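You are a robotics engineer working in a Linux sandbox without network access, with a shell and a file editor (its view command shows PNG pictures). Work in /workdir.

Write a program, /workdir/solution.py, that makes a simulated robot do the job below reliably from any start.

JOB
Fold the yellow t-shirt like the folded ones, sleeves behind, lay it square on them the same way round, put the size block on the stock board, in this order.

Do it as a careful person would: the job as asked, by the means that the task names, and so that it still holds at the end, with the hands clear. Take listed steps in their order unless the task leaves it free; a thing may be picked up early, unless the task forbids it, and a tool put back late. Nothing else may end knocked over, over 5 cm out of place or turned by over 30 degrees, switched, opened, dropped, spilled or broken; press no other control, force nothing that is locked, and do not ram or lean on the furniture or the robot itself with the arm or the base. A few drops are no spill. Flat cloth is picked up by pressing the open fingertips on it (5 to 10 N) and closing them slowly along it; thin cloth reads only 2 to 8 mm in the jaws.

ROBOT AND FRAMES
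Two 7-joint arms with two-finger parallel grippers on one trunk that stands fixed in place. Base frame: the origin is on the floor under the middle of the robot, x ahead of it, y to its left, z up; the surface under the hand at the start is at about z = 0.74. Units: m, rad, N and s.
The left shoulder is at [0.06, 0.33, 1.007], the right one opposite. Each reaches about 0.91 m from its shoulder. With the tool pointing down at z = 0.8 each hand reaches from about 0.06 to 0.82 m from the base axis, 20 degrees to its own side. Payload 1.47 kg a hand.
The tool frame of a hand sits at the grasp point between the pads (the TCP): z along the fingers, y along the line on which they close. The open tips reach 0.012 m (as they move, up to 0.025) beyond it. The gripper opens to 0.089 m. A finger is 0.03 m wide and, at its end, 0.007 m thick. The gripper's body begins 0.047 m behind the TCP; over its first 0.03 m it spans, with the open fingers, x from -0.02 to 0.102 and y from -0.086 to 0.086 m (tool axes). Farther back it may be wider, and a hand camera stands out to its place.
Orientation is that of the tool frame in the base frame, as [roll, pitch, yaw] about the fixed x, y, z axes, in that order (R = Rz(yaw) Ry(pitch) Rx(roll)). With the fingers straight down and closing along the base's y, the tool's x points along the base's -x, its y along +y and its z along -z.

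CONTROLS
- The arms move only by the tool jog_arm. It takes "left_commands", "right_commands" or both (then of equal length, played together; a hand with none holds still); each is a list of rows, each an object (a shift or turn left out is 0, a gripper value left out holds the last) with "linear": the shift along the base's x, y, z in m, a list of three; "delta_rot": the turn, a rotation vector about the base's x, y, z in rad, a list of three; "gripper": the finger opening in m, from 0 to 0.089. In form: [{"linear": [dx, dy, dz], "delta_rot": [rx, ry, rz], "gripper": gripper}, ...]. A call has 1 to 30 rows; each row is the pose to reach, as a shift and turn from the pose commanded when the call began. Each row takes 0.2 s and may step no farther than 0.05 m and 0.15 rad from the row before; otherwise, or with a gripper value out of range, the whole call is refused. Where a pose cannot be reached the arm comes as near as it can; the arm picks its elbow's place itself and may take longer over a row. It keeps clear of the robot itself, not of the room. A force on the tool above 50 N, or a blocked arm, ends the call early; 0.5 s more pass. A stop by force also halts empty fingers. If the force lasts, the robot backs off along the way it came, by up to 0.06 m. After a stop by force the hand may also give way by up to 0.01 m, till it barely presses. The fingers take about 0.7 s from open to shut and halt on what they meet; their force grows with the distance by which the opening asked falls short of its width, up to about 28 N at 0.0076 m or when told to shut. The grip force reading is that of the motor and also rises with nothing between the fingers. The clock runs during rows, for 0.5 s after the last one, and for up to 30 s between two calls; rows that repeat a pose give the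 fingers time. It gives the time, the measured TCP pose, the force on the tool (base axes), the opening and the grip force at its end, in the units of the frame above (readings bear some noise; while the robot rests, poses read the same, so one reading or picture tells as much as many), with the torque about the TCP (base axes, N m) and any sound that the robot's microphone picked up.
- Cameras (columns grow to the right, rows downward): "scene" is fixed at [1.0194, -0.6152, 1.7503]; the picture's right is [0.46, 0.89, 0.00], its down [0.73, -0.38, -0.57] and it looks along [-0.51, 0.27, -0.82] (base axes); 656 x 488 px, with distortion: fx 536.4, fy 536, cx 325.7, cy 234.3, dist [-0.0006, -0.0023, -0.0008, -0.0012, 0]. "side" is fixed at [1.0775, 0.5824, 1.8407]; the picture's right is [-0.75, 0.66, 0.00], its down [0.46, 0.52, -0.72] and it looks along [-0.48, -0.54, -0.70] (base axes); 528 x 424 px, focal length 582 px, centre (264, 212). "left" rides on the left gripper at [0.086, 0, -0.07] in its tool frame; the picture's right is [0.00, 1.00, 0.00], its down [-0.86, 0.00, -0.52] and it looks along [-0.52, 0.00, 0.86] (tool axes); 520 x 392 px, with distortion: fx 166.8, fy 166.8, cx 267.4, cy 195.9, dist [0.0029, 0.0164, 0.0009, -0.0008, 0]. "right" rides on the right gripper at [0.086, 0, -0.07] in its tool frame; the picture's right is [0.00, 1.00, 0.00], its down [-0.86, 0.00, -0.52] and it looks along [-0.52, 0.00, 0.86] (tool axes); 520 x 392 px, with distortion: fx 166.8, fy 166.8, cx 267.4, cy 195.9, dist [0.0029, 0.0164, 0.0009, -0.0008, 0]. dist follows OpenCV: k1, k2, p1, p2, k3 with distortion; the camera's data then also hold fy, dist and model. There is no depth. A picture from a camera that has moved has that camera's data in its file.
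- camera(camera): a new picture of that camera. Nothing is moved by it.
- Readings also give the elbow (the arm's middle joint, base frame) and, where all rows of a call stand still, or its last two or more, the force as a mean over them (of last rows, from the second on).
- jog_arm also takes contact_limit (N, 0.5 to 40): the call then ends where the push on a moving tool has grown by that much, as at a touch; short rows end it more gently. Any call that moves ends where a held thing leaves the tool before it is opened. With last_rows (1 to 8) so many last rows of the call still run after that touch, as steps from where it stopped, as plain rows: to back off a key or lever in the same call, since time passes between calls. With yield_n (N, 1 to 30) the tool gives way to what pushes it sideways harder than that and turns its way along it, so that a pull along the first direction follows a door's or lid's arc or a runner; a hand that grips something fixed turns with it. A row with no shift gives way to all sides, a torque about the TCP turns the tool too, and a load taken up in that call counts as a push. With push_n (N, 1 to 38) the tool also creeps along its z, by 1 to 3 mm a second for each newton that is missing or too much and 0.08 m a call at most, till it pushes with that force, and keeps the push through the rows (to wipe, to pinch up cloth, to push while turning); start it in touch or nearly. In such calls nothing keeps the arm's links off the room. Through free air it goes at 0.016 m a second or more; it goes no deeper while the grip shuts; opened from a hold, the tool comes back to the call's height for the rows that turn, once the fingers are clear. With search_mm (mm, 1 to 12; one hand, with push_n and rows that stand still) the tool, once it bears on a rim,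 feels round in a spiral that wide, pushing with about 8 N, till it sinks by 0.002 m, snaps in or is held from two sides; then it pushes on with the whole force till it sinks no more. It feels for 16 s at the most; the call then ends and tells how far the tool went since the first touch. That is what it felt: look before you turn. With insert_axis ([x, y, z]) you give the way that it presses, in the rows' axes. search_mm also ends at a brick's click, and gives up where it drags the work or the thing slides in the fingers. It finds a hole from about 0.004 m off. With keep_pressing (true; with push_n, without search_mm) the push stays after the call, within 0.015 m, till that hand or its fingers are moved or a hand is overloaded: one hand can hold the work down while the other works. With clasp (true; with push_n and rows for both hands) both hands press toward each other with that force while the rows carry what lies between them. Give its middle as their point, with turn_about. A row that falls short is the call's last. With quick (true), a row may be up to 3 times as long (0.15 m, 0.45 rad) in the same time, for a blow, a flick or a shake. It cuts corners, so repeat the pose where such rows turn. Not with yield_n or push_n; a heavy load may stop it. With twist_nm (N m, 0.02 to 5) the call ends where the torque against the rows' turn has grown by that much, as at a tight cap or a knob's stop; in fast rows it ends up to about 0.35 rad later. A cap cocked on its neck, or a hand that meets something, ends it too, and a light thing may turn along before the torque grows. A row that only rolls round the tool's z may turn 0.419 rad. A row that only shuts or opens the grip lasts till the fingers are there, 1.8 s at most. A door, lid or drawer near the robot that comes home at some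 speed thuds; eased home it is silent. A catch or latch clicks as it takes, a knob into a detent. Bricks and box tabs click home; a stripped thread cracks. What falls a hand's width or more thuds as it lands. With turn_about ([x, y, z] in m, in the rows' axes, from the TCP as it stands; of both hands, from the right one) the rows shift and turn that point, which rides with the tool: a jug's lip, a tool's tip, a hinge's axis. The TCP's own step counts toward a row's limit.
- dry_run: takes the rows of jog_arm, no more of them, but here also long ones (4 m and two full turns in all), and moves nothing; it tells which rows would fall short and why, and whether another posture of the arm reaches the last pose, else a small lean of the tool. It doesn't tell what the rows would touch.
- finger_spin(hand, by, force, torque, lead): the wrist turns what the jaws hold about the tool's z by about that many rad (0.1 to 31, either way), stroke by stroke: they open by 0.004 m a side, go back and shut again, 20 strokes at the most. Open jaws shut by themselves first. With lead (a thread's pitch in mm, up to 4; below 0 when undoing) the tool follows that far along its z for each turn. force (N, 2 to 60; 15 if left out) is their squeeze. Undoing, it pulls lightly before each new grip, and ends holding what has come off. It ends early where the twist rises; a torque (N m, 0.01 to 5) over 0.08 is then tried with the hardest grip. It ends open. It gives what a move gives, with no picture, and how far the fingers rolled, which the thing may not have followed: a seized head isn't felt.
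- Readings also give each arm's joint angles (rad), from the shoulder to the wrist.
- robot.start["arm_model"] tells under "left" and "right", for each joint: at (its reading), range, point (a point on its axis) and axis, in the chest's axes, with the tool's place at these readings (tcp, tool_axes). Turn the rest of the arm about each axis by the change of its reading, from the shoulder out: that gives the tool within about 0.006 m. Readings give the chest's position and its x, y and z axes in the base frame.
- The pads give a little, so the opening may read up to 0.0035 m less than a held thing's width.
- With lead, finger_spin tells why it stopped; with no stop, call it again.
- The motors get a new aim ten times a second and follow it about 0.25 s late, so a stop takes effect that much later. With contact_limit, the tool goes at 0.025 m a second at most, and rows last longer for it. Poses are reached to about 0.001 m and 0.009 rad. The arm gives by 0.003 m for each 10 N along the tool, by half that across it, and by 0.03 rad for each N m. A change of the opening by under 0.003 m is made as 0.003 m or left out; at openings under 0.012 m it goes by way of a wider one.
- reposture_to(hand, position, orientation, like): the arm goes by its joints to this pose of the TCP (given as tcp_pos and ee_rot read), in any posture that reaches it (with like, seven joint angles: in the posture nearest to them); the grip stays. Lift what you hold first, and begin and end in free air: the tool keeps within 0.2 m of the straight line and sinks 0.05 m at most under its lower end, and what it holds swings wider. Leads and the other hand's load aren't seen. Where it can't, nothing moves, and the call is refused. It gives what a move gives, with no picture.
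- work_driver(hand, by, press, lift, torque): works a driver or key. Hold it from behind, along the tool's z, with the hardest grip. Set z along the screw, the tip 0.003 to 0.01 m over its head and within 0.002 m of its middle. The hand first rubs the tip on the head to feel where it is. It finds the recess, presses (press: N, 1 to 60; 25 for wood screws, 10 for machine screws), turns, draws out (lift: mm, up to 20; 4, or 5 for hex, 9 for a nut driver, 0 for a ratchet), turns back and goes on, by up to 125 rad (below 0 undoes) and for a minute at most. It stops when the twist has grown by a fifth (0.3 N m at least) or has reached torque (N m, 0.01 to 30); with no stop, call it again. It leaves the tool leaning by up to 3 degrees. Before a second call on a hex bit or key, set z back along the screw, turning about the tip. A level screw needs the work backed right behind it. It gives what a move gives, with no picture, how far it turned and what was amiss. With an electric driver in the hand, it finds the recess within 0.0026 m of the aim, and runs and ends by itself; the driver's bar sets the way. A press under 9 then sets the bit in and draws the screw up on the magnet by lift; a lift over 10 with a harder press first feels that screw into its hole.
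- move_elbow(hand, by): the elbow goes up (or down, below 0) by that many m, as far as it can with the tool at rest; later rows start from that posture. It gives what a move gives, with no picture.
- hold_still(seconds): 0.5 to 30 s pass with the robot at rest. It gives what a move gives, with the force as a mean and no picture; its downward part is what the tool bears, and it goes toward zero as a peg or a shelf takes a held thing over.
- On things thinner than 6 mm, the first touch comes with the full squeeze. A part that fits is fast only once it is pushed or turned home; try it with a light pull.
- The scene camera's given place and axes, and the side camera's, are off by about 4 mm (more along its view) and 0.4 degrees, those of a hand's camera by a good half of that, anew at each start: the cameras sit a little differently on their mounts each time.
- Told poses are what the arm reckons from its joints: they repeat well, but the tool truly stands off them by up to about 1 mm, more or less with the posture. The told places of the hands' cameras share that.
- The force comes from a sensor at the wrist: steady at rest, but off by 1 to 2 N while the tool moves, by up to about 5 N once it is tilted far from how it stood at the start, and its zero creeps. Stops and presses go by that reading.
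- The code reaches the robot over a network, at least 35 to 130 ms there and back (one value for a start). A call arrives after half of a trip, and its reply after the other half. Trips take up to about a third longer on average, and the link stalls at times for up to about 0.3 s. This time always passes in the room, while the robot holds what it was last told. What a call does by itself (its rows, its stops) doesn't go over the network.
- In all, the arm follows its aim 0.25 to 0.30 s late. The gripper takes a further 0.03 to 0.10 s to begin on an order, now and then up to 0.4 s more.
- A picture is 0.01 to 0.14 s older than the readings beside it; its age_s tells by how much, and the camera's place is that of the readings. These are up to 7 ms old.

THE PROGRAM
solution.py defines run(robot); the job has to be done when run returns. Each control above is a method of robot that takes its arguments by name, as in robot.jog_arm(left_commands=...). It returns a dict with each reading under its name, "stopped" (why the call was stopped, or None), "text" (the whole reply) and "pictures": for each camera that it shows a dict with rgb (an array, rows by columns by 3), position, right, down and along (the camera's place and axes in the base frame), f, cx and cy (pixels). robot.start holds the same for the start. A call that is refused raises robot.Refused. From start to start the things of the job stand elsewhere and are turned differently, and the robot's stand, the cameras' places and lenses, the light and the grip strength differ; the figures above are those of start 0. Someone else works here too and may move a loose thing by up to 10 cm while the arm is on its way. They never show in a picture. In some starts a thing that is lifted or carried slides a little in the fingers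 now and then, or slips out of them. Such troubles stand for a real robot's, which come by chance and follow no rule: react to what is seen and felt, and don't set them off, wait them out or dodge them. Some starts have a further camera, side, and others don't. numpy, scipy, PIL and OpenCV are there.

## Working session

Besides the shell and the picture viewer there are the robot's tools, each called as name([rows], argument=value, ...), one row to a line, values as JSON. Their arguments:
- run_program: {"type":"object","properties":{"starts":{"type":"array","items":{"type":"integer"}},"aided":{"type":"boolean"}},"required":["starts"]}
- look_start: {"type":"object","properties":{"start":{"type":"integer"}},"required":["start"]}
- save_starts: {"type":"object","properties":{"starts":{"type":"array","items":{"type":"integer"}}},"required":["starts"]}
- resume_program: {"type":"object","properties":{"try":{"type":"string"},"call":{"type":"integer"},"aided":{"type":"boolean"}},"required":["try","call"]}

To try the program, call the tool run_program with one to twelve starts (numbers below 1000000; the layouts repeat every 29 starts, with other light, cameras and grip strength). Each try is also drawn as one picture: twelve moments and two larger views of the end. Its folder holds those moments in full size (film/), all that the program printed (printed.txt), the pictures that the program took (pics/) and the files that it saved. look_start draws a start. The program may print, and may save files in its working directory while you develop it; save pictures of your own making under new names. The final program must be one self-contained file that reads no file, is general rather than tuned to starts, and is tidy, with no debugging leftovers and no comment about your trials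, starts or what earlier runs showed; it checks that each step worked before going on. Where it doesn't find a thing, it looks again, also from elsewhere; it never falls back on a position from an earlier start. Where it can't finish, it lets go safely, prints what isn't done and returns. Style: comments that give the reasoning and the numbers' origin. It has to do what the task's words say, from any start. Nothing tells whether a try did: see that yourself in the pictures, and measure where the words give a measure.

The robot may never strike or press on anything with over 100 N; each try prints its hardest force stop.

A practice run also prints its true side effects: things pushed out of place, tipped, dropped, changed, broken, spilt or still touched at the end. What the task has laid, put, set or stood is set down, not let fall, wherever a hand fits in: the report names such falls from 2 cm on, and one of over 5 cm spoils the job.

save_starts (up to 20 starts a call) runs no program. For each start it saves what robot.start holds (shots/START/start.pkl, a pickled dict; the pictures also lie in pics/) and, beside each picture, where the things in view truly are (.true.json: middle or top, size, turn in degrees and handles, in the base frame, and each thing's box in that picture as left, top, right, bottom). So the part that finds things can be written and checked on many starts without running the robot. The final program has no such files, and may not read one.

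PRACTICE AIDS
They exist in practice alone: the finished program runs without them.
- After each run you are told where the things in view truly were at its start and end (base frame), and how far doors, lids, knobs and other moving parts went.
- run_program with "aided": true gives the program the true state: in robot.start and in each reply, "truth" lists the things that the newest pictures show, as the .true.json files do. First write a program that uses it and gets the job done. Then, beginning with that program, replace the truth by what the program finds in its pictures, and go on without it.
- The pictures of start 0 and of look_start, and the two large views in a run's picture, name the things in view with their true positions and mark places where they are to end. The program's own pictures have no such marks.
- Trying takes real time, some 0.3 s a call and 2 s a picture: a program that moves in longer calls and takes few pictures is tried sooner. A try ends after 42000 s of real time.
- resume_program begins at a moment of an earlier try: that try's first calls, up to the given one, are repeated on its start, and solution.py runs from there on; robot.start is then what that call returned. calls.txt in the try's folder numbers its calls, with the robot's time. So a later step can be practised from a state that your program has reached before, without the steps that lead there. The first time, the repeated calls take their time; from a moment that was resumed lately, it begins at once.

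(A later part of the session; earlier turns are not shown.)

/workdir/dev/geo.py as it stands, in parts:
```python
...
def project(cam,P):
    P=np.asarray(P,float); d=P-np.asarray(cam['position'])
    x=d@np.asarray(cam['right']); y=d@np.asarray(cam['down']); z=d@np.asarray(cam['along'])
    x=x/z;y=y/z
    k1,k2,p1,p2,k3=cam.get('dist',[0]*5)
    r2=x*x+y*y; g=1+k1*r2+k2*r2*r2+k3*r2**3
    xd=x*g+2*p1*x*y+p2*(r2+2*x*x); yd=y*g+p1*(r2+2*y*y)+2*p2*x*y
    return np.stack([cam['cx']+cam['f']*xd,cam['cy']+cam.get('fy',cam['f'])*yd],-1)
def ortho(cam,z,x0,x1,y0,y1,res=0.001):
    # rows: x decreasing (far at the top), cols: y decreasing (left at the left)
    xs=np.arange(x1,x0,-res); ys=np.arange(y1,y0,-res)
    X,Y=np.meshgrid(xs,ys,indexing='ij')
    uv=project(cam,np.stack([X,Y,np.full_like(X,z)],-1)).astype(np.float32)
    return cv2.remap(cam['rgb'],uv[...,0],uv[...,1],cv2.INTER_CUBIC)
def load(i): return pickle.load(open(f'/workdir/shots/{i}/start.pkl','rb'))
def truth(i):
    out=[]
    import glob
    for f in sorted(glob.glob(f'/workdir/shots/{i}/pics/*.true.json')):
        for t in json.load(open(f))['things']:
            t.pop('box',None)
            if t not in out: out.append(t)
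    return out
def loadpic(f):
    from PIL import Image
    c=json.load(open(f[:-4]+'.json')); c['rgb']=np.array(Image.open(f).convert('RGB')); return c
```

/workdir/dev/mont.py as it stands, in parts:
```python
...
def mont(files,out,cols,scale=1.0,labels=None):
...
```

```bash
cd /workdir; for s in 7 19 11 18 26 10 2 5 20 21; do echo "== $s"; grep -E "hem_in|pinched|folded|STOP|ASTRAY|dragged|BUNDLE|laid|ON PILE|Error|GiveUp" runs/008_start$s/log.txt | cut -c1-190 | sed -e 's/l \[0.33,0.36[0-9],0.96[0-9]*\] F\[0, 0, 0\] w0.0[0-9]* //' -e 's/F\[[-0-9, ]*\]//g' | awk 'NR<=26'; done
```

```text
== 7
[0 0s] 7 hem_in=0.027 tip_in=0.032 side_wipe=0 sh_in=0.03 spread=0 hang=0.1 carry_in=0.032 open_out=0
[21 32s] pinched l [0.487,-0.09,0.741]  w0.0049 r [0.405,-0.401,0.742]  w0.0049
[24 37s] folded over l [0.443,-0.087,0.755]  w0.0049 r [0.514,-0.399,0.756]  w0.0030
[33 49s] pinched l [0.618,-0.087,0.741]  w0.0046 r [0.711,-0.397,0.742]  w0.0023
[34 52s] folded over l [0.502,-0.083,0.75]  w0.0042 r [0.441,-0.396,0.751]  w0.0023
[38 56s] folded F(0.480,-0.288,270.1) F(0.479,-0.284,273.2) 0.447 [0.18,0.18,0.18,0.18,0.181,0.182,0.184,0.183,0.185,0.185,0.183,0.184]
[44 67s] folded F(0.552,-0.277,225.0) F(0.551,-0.277,226.9) 0.439 [0.178,0.177,0.177,0.175,0.174,0.173,0.175,0.179,0.179,0.182,0.181,0.18]
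[50 80s] folded F(0.602,-0.147,180.0) F(0.603,-0.149,180.7) 0.436 [0.174,0.174,0.174,0.174,0.17,0.174,0.174,0.174,0.174,0.174,0.176,0.176]
[55 87s] pinched l [0.419,-0.084,0.744]  w0.0019 r [0.424,-0.219,0.745]  w0.0065
[56 90s] dragged l [0.24,-0.085,0.781]  w0.0019 r [0.244,-0.222,0.783]  w0.0030
[58 94s] folded over l [0.627,-0.084,0.764]  w0.0019 r [0.626,-0.219,0.764]  w0.0030
[62 98s] folded F(0.540,-0.149,0.7) F(0.564,-0.146,1.7) 0.248 [0.174,0.177,0.174,0.176,0.177,0.178,0.18,0.18,0.181,0.182,0.186,0.186]
[67 108s] BUNDLE F(0.565,-0.148,1.2) 0.233 [0.178,0.178,0.179,0.179,0.18,0.181,0.182,0.183,0.184,0.185,0.185,0.188]
[70 114s] pinched l [0.33,0.363,0.96]  w0.0201 r [0.568,-0.21,0.748]  w0.0072
[77 123s] laid l [0.33,0.363,0.96]  w0.0201 r [0.618,-0.726,0.801]  w0.0061
[80 128s] ON PILE [0.002,0.012] 0.395 0.224 [0.186,0.187,0.185,0.187,0.189,0.19,0.19,0.192,0.193,0.194,0.195,0.194]
[93 148s] STOP stopped in row 6 (right hand): the force on the tool changed by as much as was asked; the commanded pose now lies on the row's line, as far along as the tool got
    raise GiveUp("the size block is not to be seen")
<run_path>.GiveUp: the size block is not to be seen
== 19
[0 0s] 19 hem_in=0.034 tip_in=0.032 side_wipe=0 sh_in=0.03 spread=0.005 hang=0.17 carry_in=0.042 open_out=0.018
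[21 33s] pinched l [0.505,-0.1,0.742]  w0.0041 r [0.389,-0.404,0.742]  w0.0024
[24 40s] folded over l [0.454,-0.094,0.755]  w0.0035 r [0.512,-0.411,0.754]  w0.0024
[33 51s] pinched l [0.628,-0.109,0.744]  w0.0035 r [0.705,-0.419,0.742]  w0.0032
[34 55s] folded over l [0.525,-0.096,0.75]  w0.0035 r [0.433,-0.404,0.749]  w0.0032
[38 60s] folded F(0.483,-0.296,266.7) F(0.478,-0.296,267.5) 0.443 [0.178,0.175,0.174,0.176,0.178,0.179,0.181,0.181,0.179,0.18,0.179,0.179]
[44 70s] folded F(0.548,-0.299,225.0) F(0.544,-0.298,230.3) 0.440 [0.176,0.176,0.173,0.163,0.166,0.17,0.172,0.172,0.173,0.174,0.175,0.174]
[50 82s] folded F(0.598,-0.169,180.0) F(0.599,-0.173,180.3) 0.434 [0.178,0.178,0.174,0.168,0.174,0.174,0.174,0.174,0.174,0.174,0.174,0.172]
[55 89s] pinched l [0.42,-0.108,0.745]  w0.0000 r [0.418,-0.241,0.743]  w0.0059
[58 94s] pinched l [0.427,-0.107,0.745]  w0.0019 r [0.418,-0.241,0.743]  w0.0059
[59 96s] dragged l [0.239,-0.107,0.782]  w0.0019 r [0.231,-0.243,0.781]  w0.0059
[61 100s] ASTRAY left [0.605,-0.095,0.789] [0.578,-0.097,0.836] ['right hand out of reach, approached as far as the arm can: row 15 (row 15: joint 6 at its end (1 is at the shoulder); short 
[61 100s] ASTRAY right [0.62,-0.243,0.789] [0.577,-0.243,0.854] ['right hand out of reach, approached as far as the arm can: row 15 (row 15: joint 6 at its end (1 is at the shoulder); short 
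[61 100s] folded over l [0.578,-0.1,0.811]  w0.0019 r [0.572,-0.242,0.829]  w0.0059
[63 101s] ASTRAY left [0.613,-0.097,0.906] [0.602,-0.096,0.84] ['right hand out of reach, approached as far as the arm can: row 3 (row 3: joint 6 at its end (1 is at the shoulder); short by 
[63 101s] ASTRAY right [0.612,-0.242,0.923] [0.577,-0.243,0.857] ['right hand out of reach, approached as far as the arm can: row 3 (row 3: joint 6 at its end (1 is at the shoulder); short b
[65 104s] folded F(0.528,-0.173,0.3) F(0.528,-0.168,2.0) 0.226 [0.174,0.173,0.173,0.172,0.173,0.174,0.176,0.177,0.176,0.175,0.176,0.178]
[70 112s] BUNDLE F(0.529,-0.162,1.6) 0.214 [0.177,0.175,0.173,0.175,0.175,0.176,0.177,0.178,0.178,0.178,0.177,0.178]
[73 119s] pinched r [0.532,-0.213,0.752]  w0.0065
[74 123s] ASTRAY right [0.611,-0.564,0.999] [0.591,-0.42,0.961] ['right hand out of reach, approached as far as the arm can: row 13 (row 13: joint 6, 7 at its end (1 is at the shoulder); sho
[77 124s] ASTRAY right [0.613,-0.663,0.889] [0.59,-0.438,0.955] ['right hand out of reach, approached as far as the arm can: row 2 (row 2: joint 6, 7 at its end (1 is at the shoulder); short
[80 125s] ASTRAY right [0.614,-0.713,0.829] [0.591,-0.455,0.946] ['right hand out of reach, approached as far as the arm can: row 2 (row 2: joint 6, 7 at its end (1 is at the shoulder); shor
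[80 125s] laid r [0.591,-0.455,0.922]  w0.0057
[81 126s] ASTRAY right [0.591,-0.47,1.025] [0.588,-0.465,0.947] ['right hand out of reach, approached as far as the arm can: row 2 (row 2: joint 6, 7 at its end (1 is at the shoulder); short
[82 127s] ASTRAY right [0.554,-0.627,1.012] [0.585,-0.475,0.951] ['right hand out of reach, approached as far as the arm can: row 2 (row 2: joint 6, 7 at its end (1 is at the shoulder); shor
[83 128s] ASTRAY left [0.33,0.433,1.005] [0.33,0.398,0.995] ['right hand out of reach, approached as far as the arm can: row 1 (row 1: joint 6, 7 at its end (1 is at the shoulder); short by 
== 11
[0 0s] 11 hem_in=0.027 tip_in=0.025 side_wipe=0 sh_in=0.037 spread=0.005 hang=0.13 carry_in=0.042 open_out=0
[27 46s] pinched l [0.497,-0.09,0.742]  w0.0024 r [0.411,-0.406,0.742]  w0.0021
[30 53s] folded over l [0.471,-0.085,0.756]  w0.0024 r [0.555,-0.396,0.755]  w0.0021
[39 66s] pinched l [0.646,-0.078,0.742]  w0.0051 r [0.751,-0.389,0.742]  w0.0021
[40 69s] folded over l [0.521,-0.082,0.751]  w0.0051 r [0.466,-0.399,0.75]  w0.0021
[44 74s] folded F(0.512,-0.287,272.0) F(0.507,-0.281,273.0) 0.448 [0.179,0.182,0.182,0.182,0.182,0.182,0.182,0.185,0.187,0.188,0.188,0.189]
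[50 84s] folded F(0.546,-0.280,225.0) F(0.546,-0.282,226.7) 0.443 [0.178,0.18,0.18,0.178,0.177,0.179,0.179,0.182,0.183,0.183,0.186,0.187]
[56 96s] folded F(0.596,-0.150,180.0) F(0.598,-0.155,180.4) 0.440 [0.176,0.178,0.18,0.178,0.178,0.18,0.18,0.18,0.18,0.18,0.18,0.18]
[61 103s] pinched l [0.428,-0.086,0.745]  w0.0060 r [0.423,-0.226,0.745]  w0.0063
[62 106s] dragged l [0.239,-0.086,0.782]  w0.0027 r [0.235,-0.228,0.783]  w0.0060
[64 110s] folded over l [0.602,-0.095,0.763]  w0.0027 r [0.608,-0.244,0.764]  w0.0060
[68 114s] folded F(0.530,-0.155,0.4) F(0.538,-0.168,-1.5) 0.235 [0.182,0.18,0.178,0.178,0.178,0.18,0.18,0.178,0.176,0.172,0.174,0.174]
[73 122s] BUNDLE F(0.547,-0.168,-1.5) 0.226 [0.185,0.182,0.178,0.177,0.177,0.177,0.177,0.176,0.172,0.169,0.174,0.178]
[76 128s] pinched l [0.33,0.363,0.959]  w0.0195 r [0.548,-0.217,0.749]  w0.0081
[83 136s] laid l [0.33,0.363,0.959]  w0.0195 r [0.614,-0.732,0.801]  w0.0069
[86 140s] ON PILE [0.001,0.011] -1.211 0.215 [0.19,0.19,0.187,0.187,0.187,0.188,0.187,0.188,0.19,0.191,0.189,0.189]
[99 163s] STOP stopped in row 5 (right hand): the force on the tool changed by as much as was asked; the commanded pose now lies on the row's line, as far along as the tool got
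    raise GiveUp("the size block is not to be seen")
<run_path>.GiveUp: the size block is not to be seen
== 18
[0 0s] 18 hem_in=0.034 tip_in=0.025 side_wipe=0 sh_in=0.037 spread=0.005 hang=0.1 carry_in=0.042 open_out=0.018
[21 31s] pinched l [0.504,-0.1,0.742]  w0.0053 r [0.4,-0.411,0.742]  w0.0040
[24 37s] folded over l [0.45,-0.096,0.754]  w0.0037 r [0.528,-0.407,0.755]  w0.0028
[33 49s] pinched l [0.623,-0.095,0.743]  w0.0053 r [0.721,-0.407,0.742]  w0.0019
[34 53s] folded over l [0.525,-0.094,0.75]  w0.0047 r [0.439,-0.403,0.751]  w0.0019
[38 57s] folded F(0.487,-0.296,269.4) F(0.492,-0.294,270.0) 0.444 [0.172,0.176,0.18,0.182,0.184,0.186,0.186,0.186,0.184,0.184,0.184,0.184]
[44 66s] folded F(0.552,-0.284,225.0) F(0.554,-0.284,227.7) 0.441 [0.174,0.176,0.177,0.178,0.178,0.178,0.18,0.18,0.182,0.183,0.184,0.183]
[50 77s] folded F(0.602,-0.154,180.0) F(0.605,-0.156,180.6) 0.438 [0.174,0.176,0.178,0.178,0.178,0.178,0.178,0.178,0.178,0.178,0.18,0.18]
[55 84s] pinched l [0.428,-0.09,0.745]  w0.0065 r [0.436,-0.228,0.744]  w0.0071
[56 86s] dragged l [0.24,-0.089,0.781]  w0.0065 r [0.247,-0.23,0.783]  w0.0065
[58 91s] folded over l [0.614,-0.083,0.764]  w0.0065 r [0.61,-0.23,0.764]  w0.0065
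[62 96s] folded F(0.536,-0.157,0.6) F(0.552,-0.153,-1.1) 0.231 [0.18,0.18,0.18,0.178,0.178,0.178,0.176,0.178,0.178,0.176,0.176,0.176]
[67 106s] BUNDLE F(0.555,-0.148,-1.2) 0.223 [0.182,0.18,0.18,0.179,0.18,0.179,0.178,0.177,0.175,0.175,0.178,0.18]
[70 112s] pinched l [0.331,0.362,0.961]  w0.0205 r [0.556,-0.198,0.752]  w0.0059
[77 120s] laid l [0.331,0.362,0.961]  w0.0205 r [0.618,-0.75,0.803]  w0.0059
[80 124s] ON PILE [-0.01,0.038] 2.166 0.230 [0.186,0.208,0.23,0.251,0.273,0.275,0.268,0.257,0.248,0.239,0.229,0.225]
[93 146s] STOP stopped in row 6 (right hand): the force on the tool changed by as much as was asked; the commanded pose now lies on the row's line, as far along as the tool got
== 26
[0 0s] 26 hem_in=0.027 tip_in=0.032 side_wipe=0.02 sh_in=0.037 spread=0 hang=0.17 carry_in=0.032 open_out=0
[27 40s] pinched l [0.499,-0.196,0.742]  w0.0039 r [0.432,-0.513,0.742]  w0.0023
[30 46s] folded over l [0.452,-0.19,0.755]  w0.0039 r [0.53,-0.497,0.755]  w0.0023
[39 57s] pinched l [0.624,-0.185,0.746]  w0.0036 r [0.729,-0.485,0.742]  w0.0029
[40 60s] folded over l [0.512,-0.186,0.749]  w0.0036 r [0.467,-0.497,0.751]  w0.0029
[44 65s] folded F(0.494,-0.388,272.7) F(0.495,-0.383,274.3) 0.440 [0.177,0.178,0.179,0.181,0.181,0.183,0.182,0.183,0.184,0.184,0.185,0.187]
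[50 74s] folded F(0.550,-0.387,225.0) F(0.552,-0.386,227.1) 0.439 [0.177,0.176,0.178,0.176,0.177,0.178,0.179,0.18,0.18,0.181,0.183,0.185]
[56 85s] folded F(0.600,-0.257,180.0) F(0.601,-0.260,179.7) 0.434 [0.178,0.18,0.178,0.178,0.18,0.18,0.18,0.178,0.178,0.18,0.182,0.182]
[61 92s] pinched l [0.429,-0.19,0.745]  w0.0031 r [0.431,-0.33,0.745]  w0.0081
[62 94s] dragged l [0.24,-0.187,0.781]  w0.0031 r [0.241,-0.329,0.782]  w0.0068
[64 99s] folded over l [0.61,-0.18,0.763]  w0.0031 r [0.607,-0.32,0.764]  w0.0073
[68 103s] folded F(0.532,-0.260,-0.3) F(0.546,-0.248,0.2) 0.224 [0.182,0.18,0.18,0.18,0.18,0.18,0.18,0.18,0.18,0.18,0.178,0.178]
[73 113s] BUNDLE F(0.546,-0.242,0.1) 0.217 [0.188,0.189,0.186,0.186,0.186,0.185,0.183,0.183,0.182,0.182,0.18,0.18]
[76 118s] pinched l [0.33,0.363,0.96]  w0.0203 r [0.547,-0.307,0.749]  w0.0073
[83 127s] laid r [0.618,-0.826,0.802]  w0.0068
[86 132s] ON PILE [-0.005,0.033] -2.979 0.224 [0.212,0.253,0.254,0.252,0.249,0.246,0.244,0.243,0.243,0.237,0.223,0.213]
[101 157s] ASTRAY right [0.36,-0.779,0.939] [0.42,-0.778,0.886] ['right hand out of reach, approached as far as the arm can: row 3 (row 3: joint 1 at its end (1 is at the shoulder); short by
[102 158s] ASTRAY left [0.33,0.433,1.005] [0.33,0.398,0.995] ['right hand out of reach, approached as far as the arm can: row 1 (row 1: joint 1 at its end (1 is at the shoulder); short by 0.
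[102 158s] ASTRAY right [0.42,-0.848,0.906] [0.42,-0.778,0.885] ['right hand out of reach, approached as far as the arm can: row 1 (row 1: joint 1 at its end (1 is at the shoulder); short by
    raise GiveUp("the size block is not to be seen")
<run_path>.GiveUp: the size block is not to be seen
== 10
[0 0s] 10 hem_in=0.034 tip_in=0.032 side_wipe=0.02 sh_in=0.037 spread=0 hang=0.13 carry_in=0.032 open_out=0.018
[21 33s] pinched l [0.445,-0.191,0.743]  w0.0036 r [0.38,-0.506,0.741]  w0.0015
[24 38s] folded over l [0.422,-0.164,0.755]  w0.0036 r [0.546,-0.459,0.755]  w0.0015
[33 52s] pinched l [0.604,-0.157,0.745]  w0.0036 r [0.737,-0.427,0.741]  w0.0032
[34 55s] folded over l [0.501,-0.144,0.75]  w0.0036 r [0.466,-0.463,0.751]  w0.0032
[38 59s] folded F(0.495,-0.353,-82.4) F(0.487,-0.352,-81.3) 0.450 [0.179,0.182,0.181,0.18,0.182,0.181,0.185,0.188,0.189,0.192,0.193,0.191]
[44 70s] folded F(0.499,-0.383,225.0) F(0.489,-0.387,230.1) 0.440 [0.184,0.183,0.177,0.169,0.172,0.176,0.181,0.184,0.185,0.19,0.191,0.19]
[50 83s] folded F(0.549,-0.253,180.0) F(0.539,-0.253,184.7) 0.423 [0.183,0.183,0.181,0.161,0.171,0.175,0.179,0.183,0.187,0.191,0.189,0.187]
[55 91s] pinched l [0.378,-0.193,0.745]  w0.0000 r [0.405,-0.338,0.743]  w0.0052
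[58 96s] pinched l [0.385,-0.193,0.745]  w0.0000 r [0.405,-0.338,0.743]  w0.0052
[61 101s] pinched l [0.39,-0.192,0.746]  w0.0069 r [0.405,-0.338,0.743]  w0.0052
[62 103s] dragged l [0.241,-0.202,0.782]  w0.0028 r [0.254,-0.351,0.782]  w0.0048
[64 107s] folded over l [0.567,-0.212,0.764]  w0.0028 r [0.576,-0.359,0.763]  w0.0048
[68 112s] folded F(0.515,-0.255,4.7) F(0.527,-0.283,2.3) 0.236 [0.181,0.181,0.181,0.185,0.184,0.188,0.189,0.189,0.189,0.19,0.191,0.192]
[73 121s] BUNDLE F(0.532,-0.284,3.2) 0.226 [0.182,0.182,0.18,0.183,0.185,0.186,0.187,0.188,0.189,0.19,0.191,0.191]
[76 127s] pinched l [0.331,0.363,0.96]  w0.0200 r [0.537,-0.349,0.747]  w0.0076
[83 136s] laid l [0.331,0.363,0.96]  w0.0200 r [0.568,-0.865,0.801]  w0.0069
[86 139s] ON PILE [0.002,0.016] 1.923 0.218 [0.195,0.196,0.199,0.2,0.201,0.201,0.2,0.206,0.205,0.206,0.207,0.206]
[99 160s] STOP stopped in row 6 (right hand): the force on the tool changed by as much as was asked; the commanded pose now lies on the row's line, as far along as the tool got
    raise GiveUp("the size block is not to be seen")
<run_path>.GiveUp: the size block is not to be seen
== 2
[0 0s] 2 hem_in=0.027 tip_in=0.025 side_wipe=0.02 sh_in=0.03 spread=0 hang=0.1 carry_in=0.032 open_out=0
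[21 33s] pinched l [0.549,0.003,0.742]  w0.0023 r [0.454,-0.302,0.742]  w0.0023
[24 40s] folded over l [0.489,0.002,0.754]  w0.0023 r [0.552,-0.304,0.755]  w0.0023
[33 51s] pinched l [0.665,0.005,0.742]  w0.0040 r [0.757,-0.311,0.741]  w0.0020
[34 55s] folded over l [0.542,0.004,0.751]  w0.0040 r [0.473,-0.303,0.751]  w0.0020
[38 61s] folded F(0.523,-0.197,269.1) F(0.520,-0.194,270.0) 0.440 [0.178,0.182,0.184,0.184,0.186,0.186,0.186,0.188,0.19,0.19,0.192,0.188]
[44 72s] folded F(0.602,-0.183,225.0) F(0.603,-0.180,226.8) 0.438 [0.175,0.177,0.179,0.179,0.179,0.181,0.183,0.184,0.183,0.184,0.186,0.186]
[50 83s] folded F(0.652,-0.053,180.0) F(0.652,-0.056,181.0) 0.430 [0.178,0.178,0.178,0.18,0.182,0.182,0.182,0.184,0.182,0.182,0.182,0.183]
[55 90s] pinched l [0.477,0.011,0.746]  w0.0049 r [0.479,-0.13,0.744]  w0.0059
[56 92s] dragged l [0.264,0.009,0.782]  w0.0049 r [0.265,-0.134,0.78]  w0.0049
[58 96s] folded over l [0.636,0.02,0.764]  w0.0049 r [0.64,-0.12,0.764]  w0.0049
[62 101s] folded F(0.556,-0.058,1.0) F(0.582,-0.049,2.2) 0.249 [0.182,0.181,0.18,0.181,0.181,0.182,0.181,0.179,0.179,0.176,0.175,0.172]
[67 109s] BUNDLE F(0.580,-0.044,2.9) 0.237 [0.19,0.189,0.188,0.187,0.187,0.186,0.186,0.184,0.183,0.18,0.179,0.176]
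[70 115s] pinched l [0.329,0.363,0.96]  w0.0196 r [0.585,-0.109,0.748]  w0.0072
[77 123s] laid r [0.669,-0.628,0.8]  w0.0059
[80 127s] ON PILE [0.006,0.011] -3.370 0.239 [0.191,0.192,0.193,0.193,0.193,0.191,0.19,0.191,0.191,0.191,0.189,0.189]
[93 148s] STOP stopped in row 5 (right hand): the force on the tool changed by as much as was asked; the commanded pose now lies on the row's line, as far along as the tool got
    raise GiveUp("the size block is not to be seen")
<run_path>.GiveUp: the size block is not to be seen
== 5
[0 0s] 5 hem_in=0.034 tip_in=0.025 side_wipe=0.02 sh_in=0.03 spread=0.005 hang=0.17 carry_in=0.042 open_out=0.018
[21 34s] pinched l [0.545,-0.097,0.742]  w0.0036 r [0.457,-0.41,0.742]  w0.0020
[24 39s] folded over l [0.462,-0.087,0.755]  w0.0036 r [0.557,-0.393,0.755]  w0.0020
[33 52s] pinched l [0.637,-0.078,0.742]  w0.0032 r [0.756,-0.385,0.742]  w0.0016
[34 56s] folded over l [0.543,-0.079,0.751]  w0.0032 r [0.474,-0.393,0.75]  w0.0016
[38 60s] folded F(0.514,-0.283,271.8) F(0.510,-0.279,272.0) 0.442 [0.178,0.18,0.18,0.184,0.185,0.186,0.186,0.187,0.186,0.188,0.189,0.189]
[44 71s] folded F(0.600,-0.284,225.0) F(0.600,-0.284,227.2) 0.441 [0.176,0.177,0.179,0.178,0.178,0.18,0.181,0.181,0.18,0.181,0.183,0.183]
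[50 82s] folded F(0.650,-0.154,180.0) F(0.652,-0.160,180.1) 0.432 [0.176,0.178,0.18,0.184,0.184,0.184,0.184,0.182,0.182,0.182,0.182,0.182]
[55 89s] pinched l [0.472,-0.091,0.745]  w0.0064 r [0.475,-0.231,0.744]  w0.0060
[56 92s] dragged l [0.256,-0.088,0.781]  w0.0032 r [0.258,-0.232,0.782]  w0.0024
[58 96s] folded over l [0.636,-0.082,0.763]  w0.0032 r [0.636,-0.231,0.764]  w0.0024
[62 101s] folded F(0.552,-0.160,0.1) F(0.562,-0.153,-3.5) 0.227 [0.191,0.191,0.188,0.188,0.19,0.19,0.19,0.189,0.183,0.179,0.176,0.177]
[67 109s] BUNDLE F(0.568,-0.147,-3.2) 0.224 [0.192,0.189,0.186,0.189,0.194,0.195,0.195,0.194,0.187,0.18,0.178,0.179]
[70 115s] pinched r [0.567,-0.203,0.751]  w0.0084
[77 124s] laid r [0.674,-0.742,0.803]  w0.0080
[80 128s] ON PILE [-0.005,0.015] 6.983 0.222 [0.194,0.193,0.191,0.196,0.206,0.215,0.215,0.216,0.216,0.213,0.214,0.214]
[93 150s] STOP stopped in row 6 (right hand): the force on the tool changed by as much as was asked; the commanded pose now lies on the row's line, as far along as the tool got
[105 169s] STOP stopped in row 5 (right hand): the force on the tool changed by as much as was asked; the commanded pose now lies on the row's line, as far along as the tool got
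    raise GiveUp("the size block is not to be seen")
<run_path>.GiveUp: the size block is not to be seen
== 20
[0 0s] 20 hem_in=0.027 tip_in=0.032 side_wipe=0.02 sh_in=0.03 spread=0.005 hang=0.13 carry_in=0.042 open_out=0
[27 43s] pinched l [0.503,-0.145,0.743]  w0.0044 r [0.422,-0.458,0.742]  w0.0044
[30 49s] folded over l [0.464,-0.148,0.755]  w0.0025 r [0.531,-0.453,0.755]  w0.0040
[39 62s] pinched l [0.641,-0.146,0.747]  w0.0047 r [0.727,-0.451,0.742]  w0.0025
[40 65s] folded over l [0.522,-0.145,0.748]  w0.0047 r [0.468,-0.451,0.752]  w0.0025
[44 69s] folded F(0.501,-0.345,270.2) F(0.503,-0.342,271.9) 0.452 [0.176,0.18,0.182,0.181,0.183,0.184,0.183,0.185,0.183,0.185,0.185,0.183]
[50 80s] folded F(0.552,-0.341,225.0) F(0.549,-0.338,227.0) 0.444 [0.183,0.185,0.187,0.186,0.185,0.187,0.19,0.19,0.189,0.191,0.192,0.191]
[56 91s] folded F(0.602,-0.211,180.0) F(0.601,-0.214,179.4) 0.432 [0.186,0.188,0.188,0.188,0.186,0.186,0.188,0.188,0.188,0.188,0.188,0.186]
[61 98s] pinched l [0.431,-0.139,0.746]  w0.0051 r [0.424,-0.287,0.744]  w0.0051
[62 101s] dragged l [0.24,-0.136,0.781]  w0.0051 r [0.233,-0.286,0.783]  w0.0047
[64 106s] folded over l [0.601,-0.136,0.765]  w0.0051 r [0.605,-0.294,0.764]  w0.0047
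[68 111s] folded F(0.524,-0.213,-0.6) F(0.537,-0.212,-3.7) 0.224 [0.212,0.213,0.215,0.215,0.215,0.213,0.211,0.209,0.207,0.202,0.199,0.201]
[73 120s] BUNDLE F(0.537,-0.216,-2.1) 0.220 [0.189,0.186,0.184,0.184,0.184,0.184,0.183,0.184,0.183,0.183,0.184,0.184]
[76 125s] pinched r [0.537,-0.269,0.75]  w0.0068
[83 134s] laid r [0.604,-0.787,0.802]  w0.0065
[86 138s] ON PILE [-0.012,0.04] -2.791 0.236 [0.188,0.22,0.246,0.27,0.278,0.276,0.265,0.253,0.246,0.235,0.226,0.216]
[99 158s] STOP stopped in row 6 (right hand): the force on the tool changed by as much as was asked; the commanded pose now lies on the row's line, as far along as the tool got
== 21
[0 0s] 21 hem_in=0.034 tip_in=0.032 side_wipe=0.02 sh_in=0.03 spread=0.005 hang=0.1 carry_in=0.042 open_out=0.018
[21 31s] pinched l [0.546,-0.04,0.742]  w0.0073 r [0.441,-0.349,0.742]  w0.0027
[24 37s] folded over l [0.475,-0.044,0.755]  w0.0035 r [0.533,-0.353,0.754]  w0.0027
[33 49s] pinched l [0.654,-0.049,0.742]  w0.0035 r [0.734,-0.364,0.742]  w0.0025
[34 53s] folded over l [0.55,-0.048,0.751]  w0.0035 r [0.478,-0.351,0.751]  w0.0025
[38 57s] folded F(0.513,-0.247,267.7) F(0.515,-0.244,270.1) 0.448 [0.172,0.176,0.178,0.18,0.182,0.186,0.186,0.186,0.186,0.184,0.184,0.184]
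[44 67s] folded F(0.600,-0.247,225.0) F(0.597,-0.246,226.3) 0.442 [0.177,0.18,0.182,0.182,0.18,0.18,0.183,0.184,0.186,0.186,0.187,0.187]
[50 79s] folded F(0.650,-0.117,180.0) F(0.649,-0.118,180.2) 0.434 [0.178,0.182,0.186,0.184,0.182,0.184,0.186,0.186,0.184,0.184,0.184,0.184]
[55 87s] pinched l [0.477,-0.048,0.746]  w0.0073 r [0.474,-0.191,0.745]  w0.0053
[56 88s] STOP stopped in row 4 (left hand): the held thing left the tool; the commanded pose is now the measured one
[56 88s] dragged l [0.399,-0.046,0.782]  w0.0000 r [0.395,-0.193,0.782]  w0.0053
[58 93s] folded over l [0.776,-0.069,0.764]  w0.0000 r [0.78,-0.223,0.764]  w0.0053
[62 99s] folded F(0.700,-0.118,0.2) F(0.702,-0.155,7.6) 0.208 [0.191,0.188,0.181,0.181,0.182,0.182,0.182,0.181,0.179,0.178,0.176,0.176]
[67 107s] BUNDLE F(0.702,-0.155,9.9) 0.209 [0.19,0.188,0.186,0.185,0.185,0.183,0.181,0.181,0.18,0.179,0.181,0.184]
[70 114s] pinched l [0.329,0.363,0.96]  w0.0200 r [0.713,-0.208,0.752]  w0.0085
[77 122s] laid r [0.666,-0.668,0.804]  w0.0085
[80 128s] ON PILE [-0.002,0.035] -13.194 0.248 [0.207,0.24,0.272,0.281,0.277,0.263,0.261,0.251,0.239,0.231,0.225,0.22]
[93 148s] STOP stopped in row 6 (right hand): the force on the tool changed by as much as was asked; the commanded pose now lies on the row's line, as far along as the tool got
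```

```bash
cd /workdir; ls runs/008_start3/pics | grep png | tr '\n' ' '; cat > dev/last.py <<'E'
"""last.py RUN tag cam starts...: picture of camera 'cam' taken at/just before log line containing tag -> dev/m2.png"""
import sys,glob,os,re; sys.path.insert(0,'/workdir/dev')
from mont import mont
from geo import *
from PIL import Image
run,cam=sys.argv[1:3]; tags=sys.argv[3].split(',')
ims=[];labs=[]
for st in sys.argv[4:]:
    d=f'/workdir/runs/{run}_start{st}'
    calls=[l for l in open(d+'/calls.txt')]
    print(calls[:6]); break
E
python3 dev/last.py 008 right "ON PILE" 3; cat dev/geo.py dev/mont.py
```

```text
000_left.png 000_right.png 000_scene.png 000_side.png 001_scene.png 002_scene.png 004_right.png 012_scene.png 019_scene.png 021_left.png 022_right.png 027_scene.png 029_scene.png 032_scene.png 034_left.png 035_right.png 041_scene.png 044_scene.png 051_scene.png 058_scene.png 060_left.png 061_right.png 066_scene.png 068_scene.png 071_scene.png 075_right.png 077_right.png 084_scene.png 085_side.png 087_scene.png 088_side.png 092_right.png 095_right.png 097_scene.png 099_right.png 102_right.png 111_scene.png 113_left.png 115_left.png ['1 0.1 s camera\n', '2 0.3 s camera\n', '3 3.2 s jog_arm\n', '4 3.2 s camera\n', '5 6.9 s jog_arm\n', '6 8.7 s jog_arm\n']
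import numpy as np, cv2, pickle, json
def project(cam,P):
    P=np.asarray(P,float); d=P-np.asarray(cam['position'])
    x=d@np.asarray(cam['right']); y=d@np.asarray(cam['down']); z=d@np.asarray(cam['along'])
    x=x/z;y=y/z
    k1,k2,p1,p2,k3=cam.get('dist',[0]*5)
    r2=x*x+y*y; g=1+k1*r2+k2*r2*r2+k3*r2**3
    xd=x*g+2*p1*x*y+p2*(r2+2*x*x); yd=y*g+p1*(r2+2*y*y)+2*p2*x*y
    return np.stack([cam['cx']+cam['f']*xd,cam['cy']+cam.get('fy',cam['f'])*yd],-1)
def ortho(cam,z,x0,x1,y0,y1,res=0.001):
    # rows: x decreasing (far at the top), cols: y decreasing (left at the left)
    xs=np.arange(x1,x0,-res); ys=np.arange(y1,y0,-res)
    X,Y=np.meshgrid(xs,ys,indexing='ij')
    uv=project(cam,np.stack([X,Y,np.full_like(X,z)],-1)).astype(np.float32)
    return cv2.remap(cam['rgb'],uv[...,0],uv[...,1],cv2.INTER_CUBIC)
def load(i): return pickle.load(open(f'/workdir/shots/{i}/start.pkl','rb'))
def truth(i):
    out=[]
    import glob
    for f in sorted(glob.glob(f'/workdir/shots/{i}/pics/*.true.json')):
        for t in json.load(open(f))['things']:
            t.pop('box',None)
            if t not in out: out.append(t)
    return out
def loadpic(f):
    from PIL import Image
    c=json.load(open(f[:-4]+'.json')); c['rgb']=np.array(Image.open(f).convert('RGB')); return c
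import sys,glob,os
from PIL import Image, ImageDraw
def mont(files,out,cols,scale=1.0,labels=None):
    ims=[Image.open(f).convert('RGB') if isinstance(f,str) else f for f in files]
    ims=[i.resize((int(i.width*scale),int(i.height*scale)),Image.LANCZOS) for i in ims]
    w=max(i.width for i in ims);h=max(i.height for i in ims)
    rows=(len(ims)+cols-1)//cols
    M=Image.new('RGB',(w*cols,h*rows))
    for k,i in enumerate(ims):
        if labels: ImageDraw.Draw(i).text((3,3),str(labels[k]),fill=(255,0,255))
        M.paste(i,((k%cols)*w,(k//cols)*h))
    M.save(out)
```

```bash
cd /workdir; rm dev/last.py; PILE=1 BOX="(-0.2,0.16,-0.17,0.22)" RES=0.001 Z=0.795 COLS=5 python3 dev/sv.py 008 right 7 3 7 11 18 26 10 2 5 20 21
```

```text
(no output)
```

View /workdir/dev/m2.png

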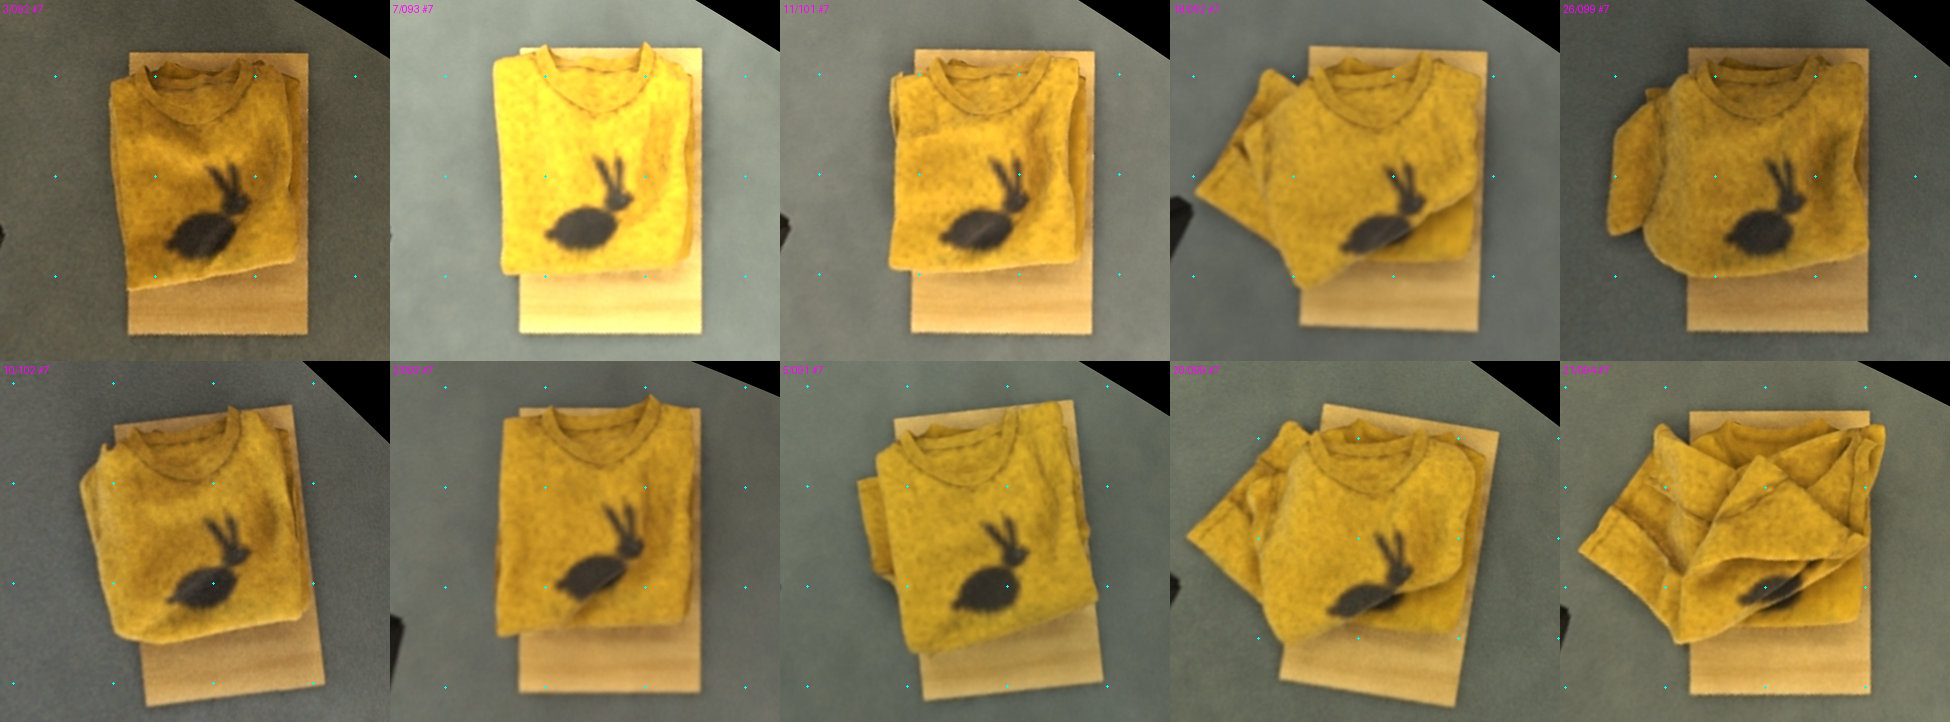

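```bash
cd /workdir; cat > dev/crop.py <<'E'
"""crop.py RUN cam idx,idx half scale start...: raw crops round the pile -> dev/m2.png"""
import sys,glob,os; sys.path.insert(0,'/workdir/dev')
from mont import mont
from geo import *
from PIL import Image
run,cam,idx=sys.argv[1:4]; idx=[int(k) for k in idx.split(',')]; half=float(sys.argv[4]); size=int(sys.argv[5])
ims=[];labs=[]
off=np.array(eval(os.environ.get('OFF','(0.036,0.05,0.08)')))
for st in sys.argv[6:]:
    d=f'/workdir/runs/{run}_start{st}'; fs=sorted(glob.glob(f'{d}/pics/*_{cam}.png'))
    T=truth(int(st)%29); b=[t for t in T if t['name']=='stock board'][0]; P=np.array(b.get('top',b.get('centre')))+off
    for k in idx:
        if k>=len(fs) or k<-len(fs): ims.append(Image.new('RGB',(10,10))); labs.append(''); continue
        c=loadpic(fs[k]); u,v=project(c,P); r=half*c['f']/np.linalg.norm(P-c['position'])
        ims.append(Image.fromarray(c['rgb']).crop((int(u-r),int(v-r),int(u+r),int(v+r))).resize((size,size),Image.LANCZOS)); labs.append(f'{st}/{os.path.basename(fs[k])[:3]} #{k}')
mont(ims,'/workdir/dev/m2.png',int(os.environ.get('COLS',4)),labels=labs)
E
for s in 3 7 11 18 26 10 2 5 20 21; do echo $s $(ls runs/008_start$s/pics | grep -E "scene.png" | wc -l) $(ls runs/008_start$s/pics | grep -E "side.png" | wc -l); done; COLS=6 python3 dev/crop.py 008 scene 15,16 0.22 300 3 7 18 10 2 5
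```

```text
3 19 3
7 19 3
11 20 3
18 19 4
26 20 3
10 19 3
2 19 3
5 20 3
20 20 4
21 19 4
```

View /workdir/dev/m2.png

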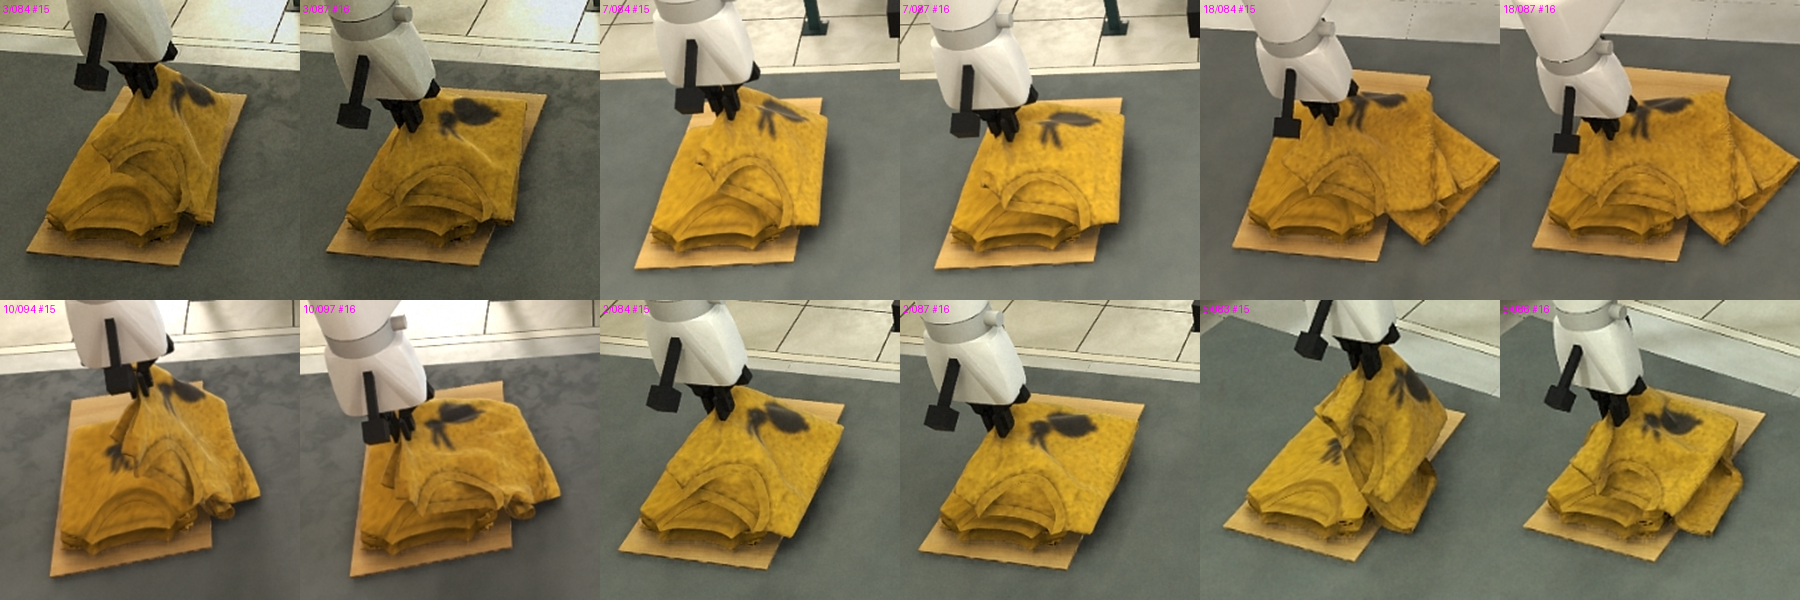

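```bash
cd /workdir; cat > dev/hv.py <<'E'
"""hv.py RUN cam idx[,idx] start...: hand-camera top views centred under the camera -> dev/m2.png. env H (half size) RES Z COLS"""
import sys,glob,os; sys.path.insert(0,'/workdir/dev')
from mont import mont
from geo import *
from PIL import Image
run,cam,idx=sys.argv[1:4]; idx=[int(k) for k in idx.split(',')]
H=eval(os.environ.get('H','(0.15,0.13)')); res=float(os.environ.get('RES',0.001)); z=float(os.environ.get('Z',0.755))
ims=[];labs=[]
for st in sys.argv[4:]:
    d=f'/workdir/runs/{run}_start{st}'; fs=sorted(glob.glob(f'{d}/pics/*_{cam}.png'))
    for k in idx:
        if k>=len(fs): ims.append(Image.new('RGB',(10,10))); labs.append(''); continue
        c=loadpic(fs[k]); x,y=c['position'][:2]
        a=ortho(c,z,x-H[0],x+H[0],y-H[1],y+H[1],res)
        ims.append(Image.fromarray(a)); labs.append(f'{st}/{os.path.basename(fs[k])[:3]} #{k}')
mont(ims,'/workdir/dev/m2.png',int(os.environ.get('COLS',6)),labels=labs)
E
RES=0.0009 python3 dev/hv.py 008 right 6 13 3 7 19 11 18 26 10 2 5 20 21; cat dev/kin.py; python3 - <<'E'
import pickle
s=pickle.load(open('/workdir/shots/0/start.pkl','rb'))
import pprint; pprint.pprint(s['arm_model']['right'],width=200)
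E
```

```text
import numpy as np
from scipy.spatial.transform import Rotation as Rot
def rod(a,t):
    K=np.array([[0,-a[2],a[1]],[a[2],0,-a[0]],[-a[1],a[0],0]]); return np.eye(3)+np.sin(t)*K+(1-np.cos(t))*K@K
class Arm:
    def __init__(s,start,h):
        m=start['arm_model'][h]; s.q0=np.array(m['at']); s.rng=np.array(m['range'])
        s.c=np.array(start['chest position'])
        s.pt=np.array(m['point'])+s.c; s.ax=np.array(m['axis']); s.ax/=np.linalg.norm(s.ax,axis=1)[:,None]
        s.tcp=np.array(m['tcp'])+s.c; s.R0=np.array(m['tool_axes']).T
    def fk(s,q,jac=False):
        R=np.eye(3);t=np.zeros(3);P=[];A=[]
        for i in range(7):
            P.append(R@s.pt[i]+t);A.append(R@s.ax[i])
            Ri=rod(s.ax[i],q[i]-s.q0[i]); t=t+R@(s.pt[i]-Ri@s.pt[i]); R=R@Ri
        p=R@s.tcp+t; Rt=R@s.R0
        if not jac: return p,Rt,np.array(P)
        P=np.array(P);A=np.array(A)
        return p,Rt,np.vstack([np.cross(A,p-P).T,A.T])
    def ik(s,p,R,q=None,it=200):
        q=s.q0.copy() if q is None else q.copy()
        for k in range(it):
            pp,RR,J=s.fk(q,True)
            e=np.r_[p-pp,0.3*Rot.from_matrix(R@RR.T).as_rotvec()]; J[3:]*=0.3
            n=np.linalg.norm(e)
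            if n<3e-4: break
            if n>0.05: e*=0.05/n
            Jp=J.T@np.linalg.inv(J@J.T+2e-4*np.eye(6)); g=np.zeros(7); g[2]=-0.3*q[2]; g[4]=-0.05*q[4]; g[3]=0.3*max(0.5-q[3],0)
            q=np.clip(q+Jp@e+(np.eye(7)-Jp@J)@g*(k<20),s.rng[:,0],s.rng[:,1])
        return q,n
{'at': [-1.08961, -0.76428, 0.55798, 2.42705, 0.38031, 1.40953, 2.411],
 'axis': [[0.0, 0.0, 1.0], [0.8864, 0.4629, 0.0], [-0.3203, 0.6134, 0.7219], [0.575, 0.7315, -0.3664], [0.7353, -0.6585, -0.1606], [0.6671, 0.745, -0.0001], [-0.0001, 0.0, -1.0]],
 'point': [[0.06, -0.33, 0.0], [0.06, -0.33, 0.0], [-0.0339, -0.1503, 0.2115], [0.0057, -0.1659, 0.2423], [0.2853, -0.3777, 0.2583], [0.2853, -0.3777, 0.2583], [0.3419, -0.4284, 0.1613]],
 'range': [[-3.05433, 3.05433], [-2.02458, 2.05949], [-3.05433, 3.05433], [-0.05236, 3.15905], [-3.05433, 3.05433], [-1.65806, 3.10669], [-3.05433, 3.05433]],
 'slides': [False, False, False, False, False, False, False],
 'tcp': [0.3419, -0.4284, 0.0115],
 'tool_axes': [[-1.0, -0.0003, 0.0001], [-0.0003, 1.0, 0.0], [-0.0001, 0.0, -1.0]]}
```

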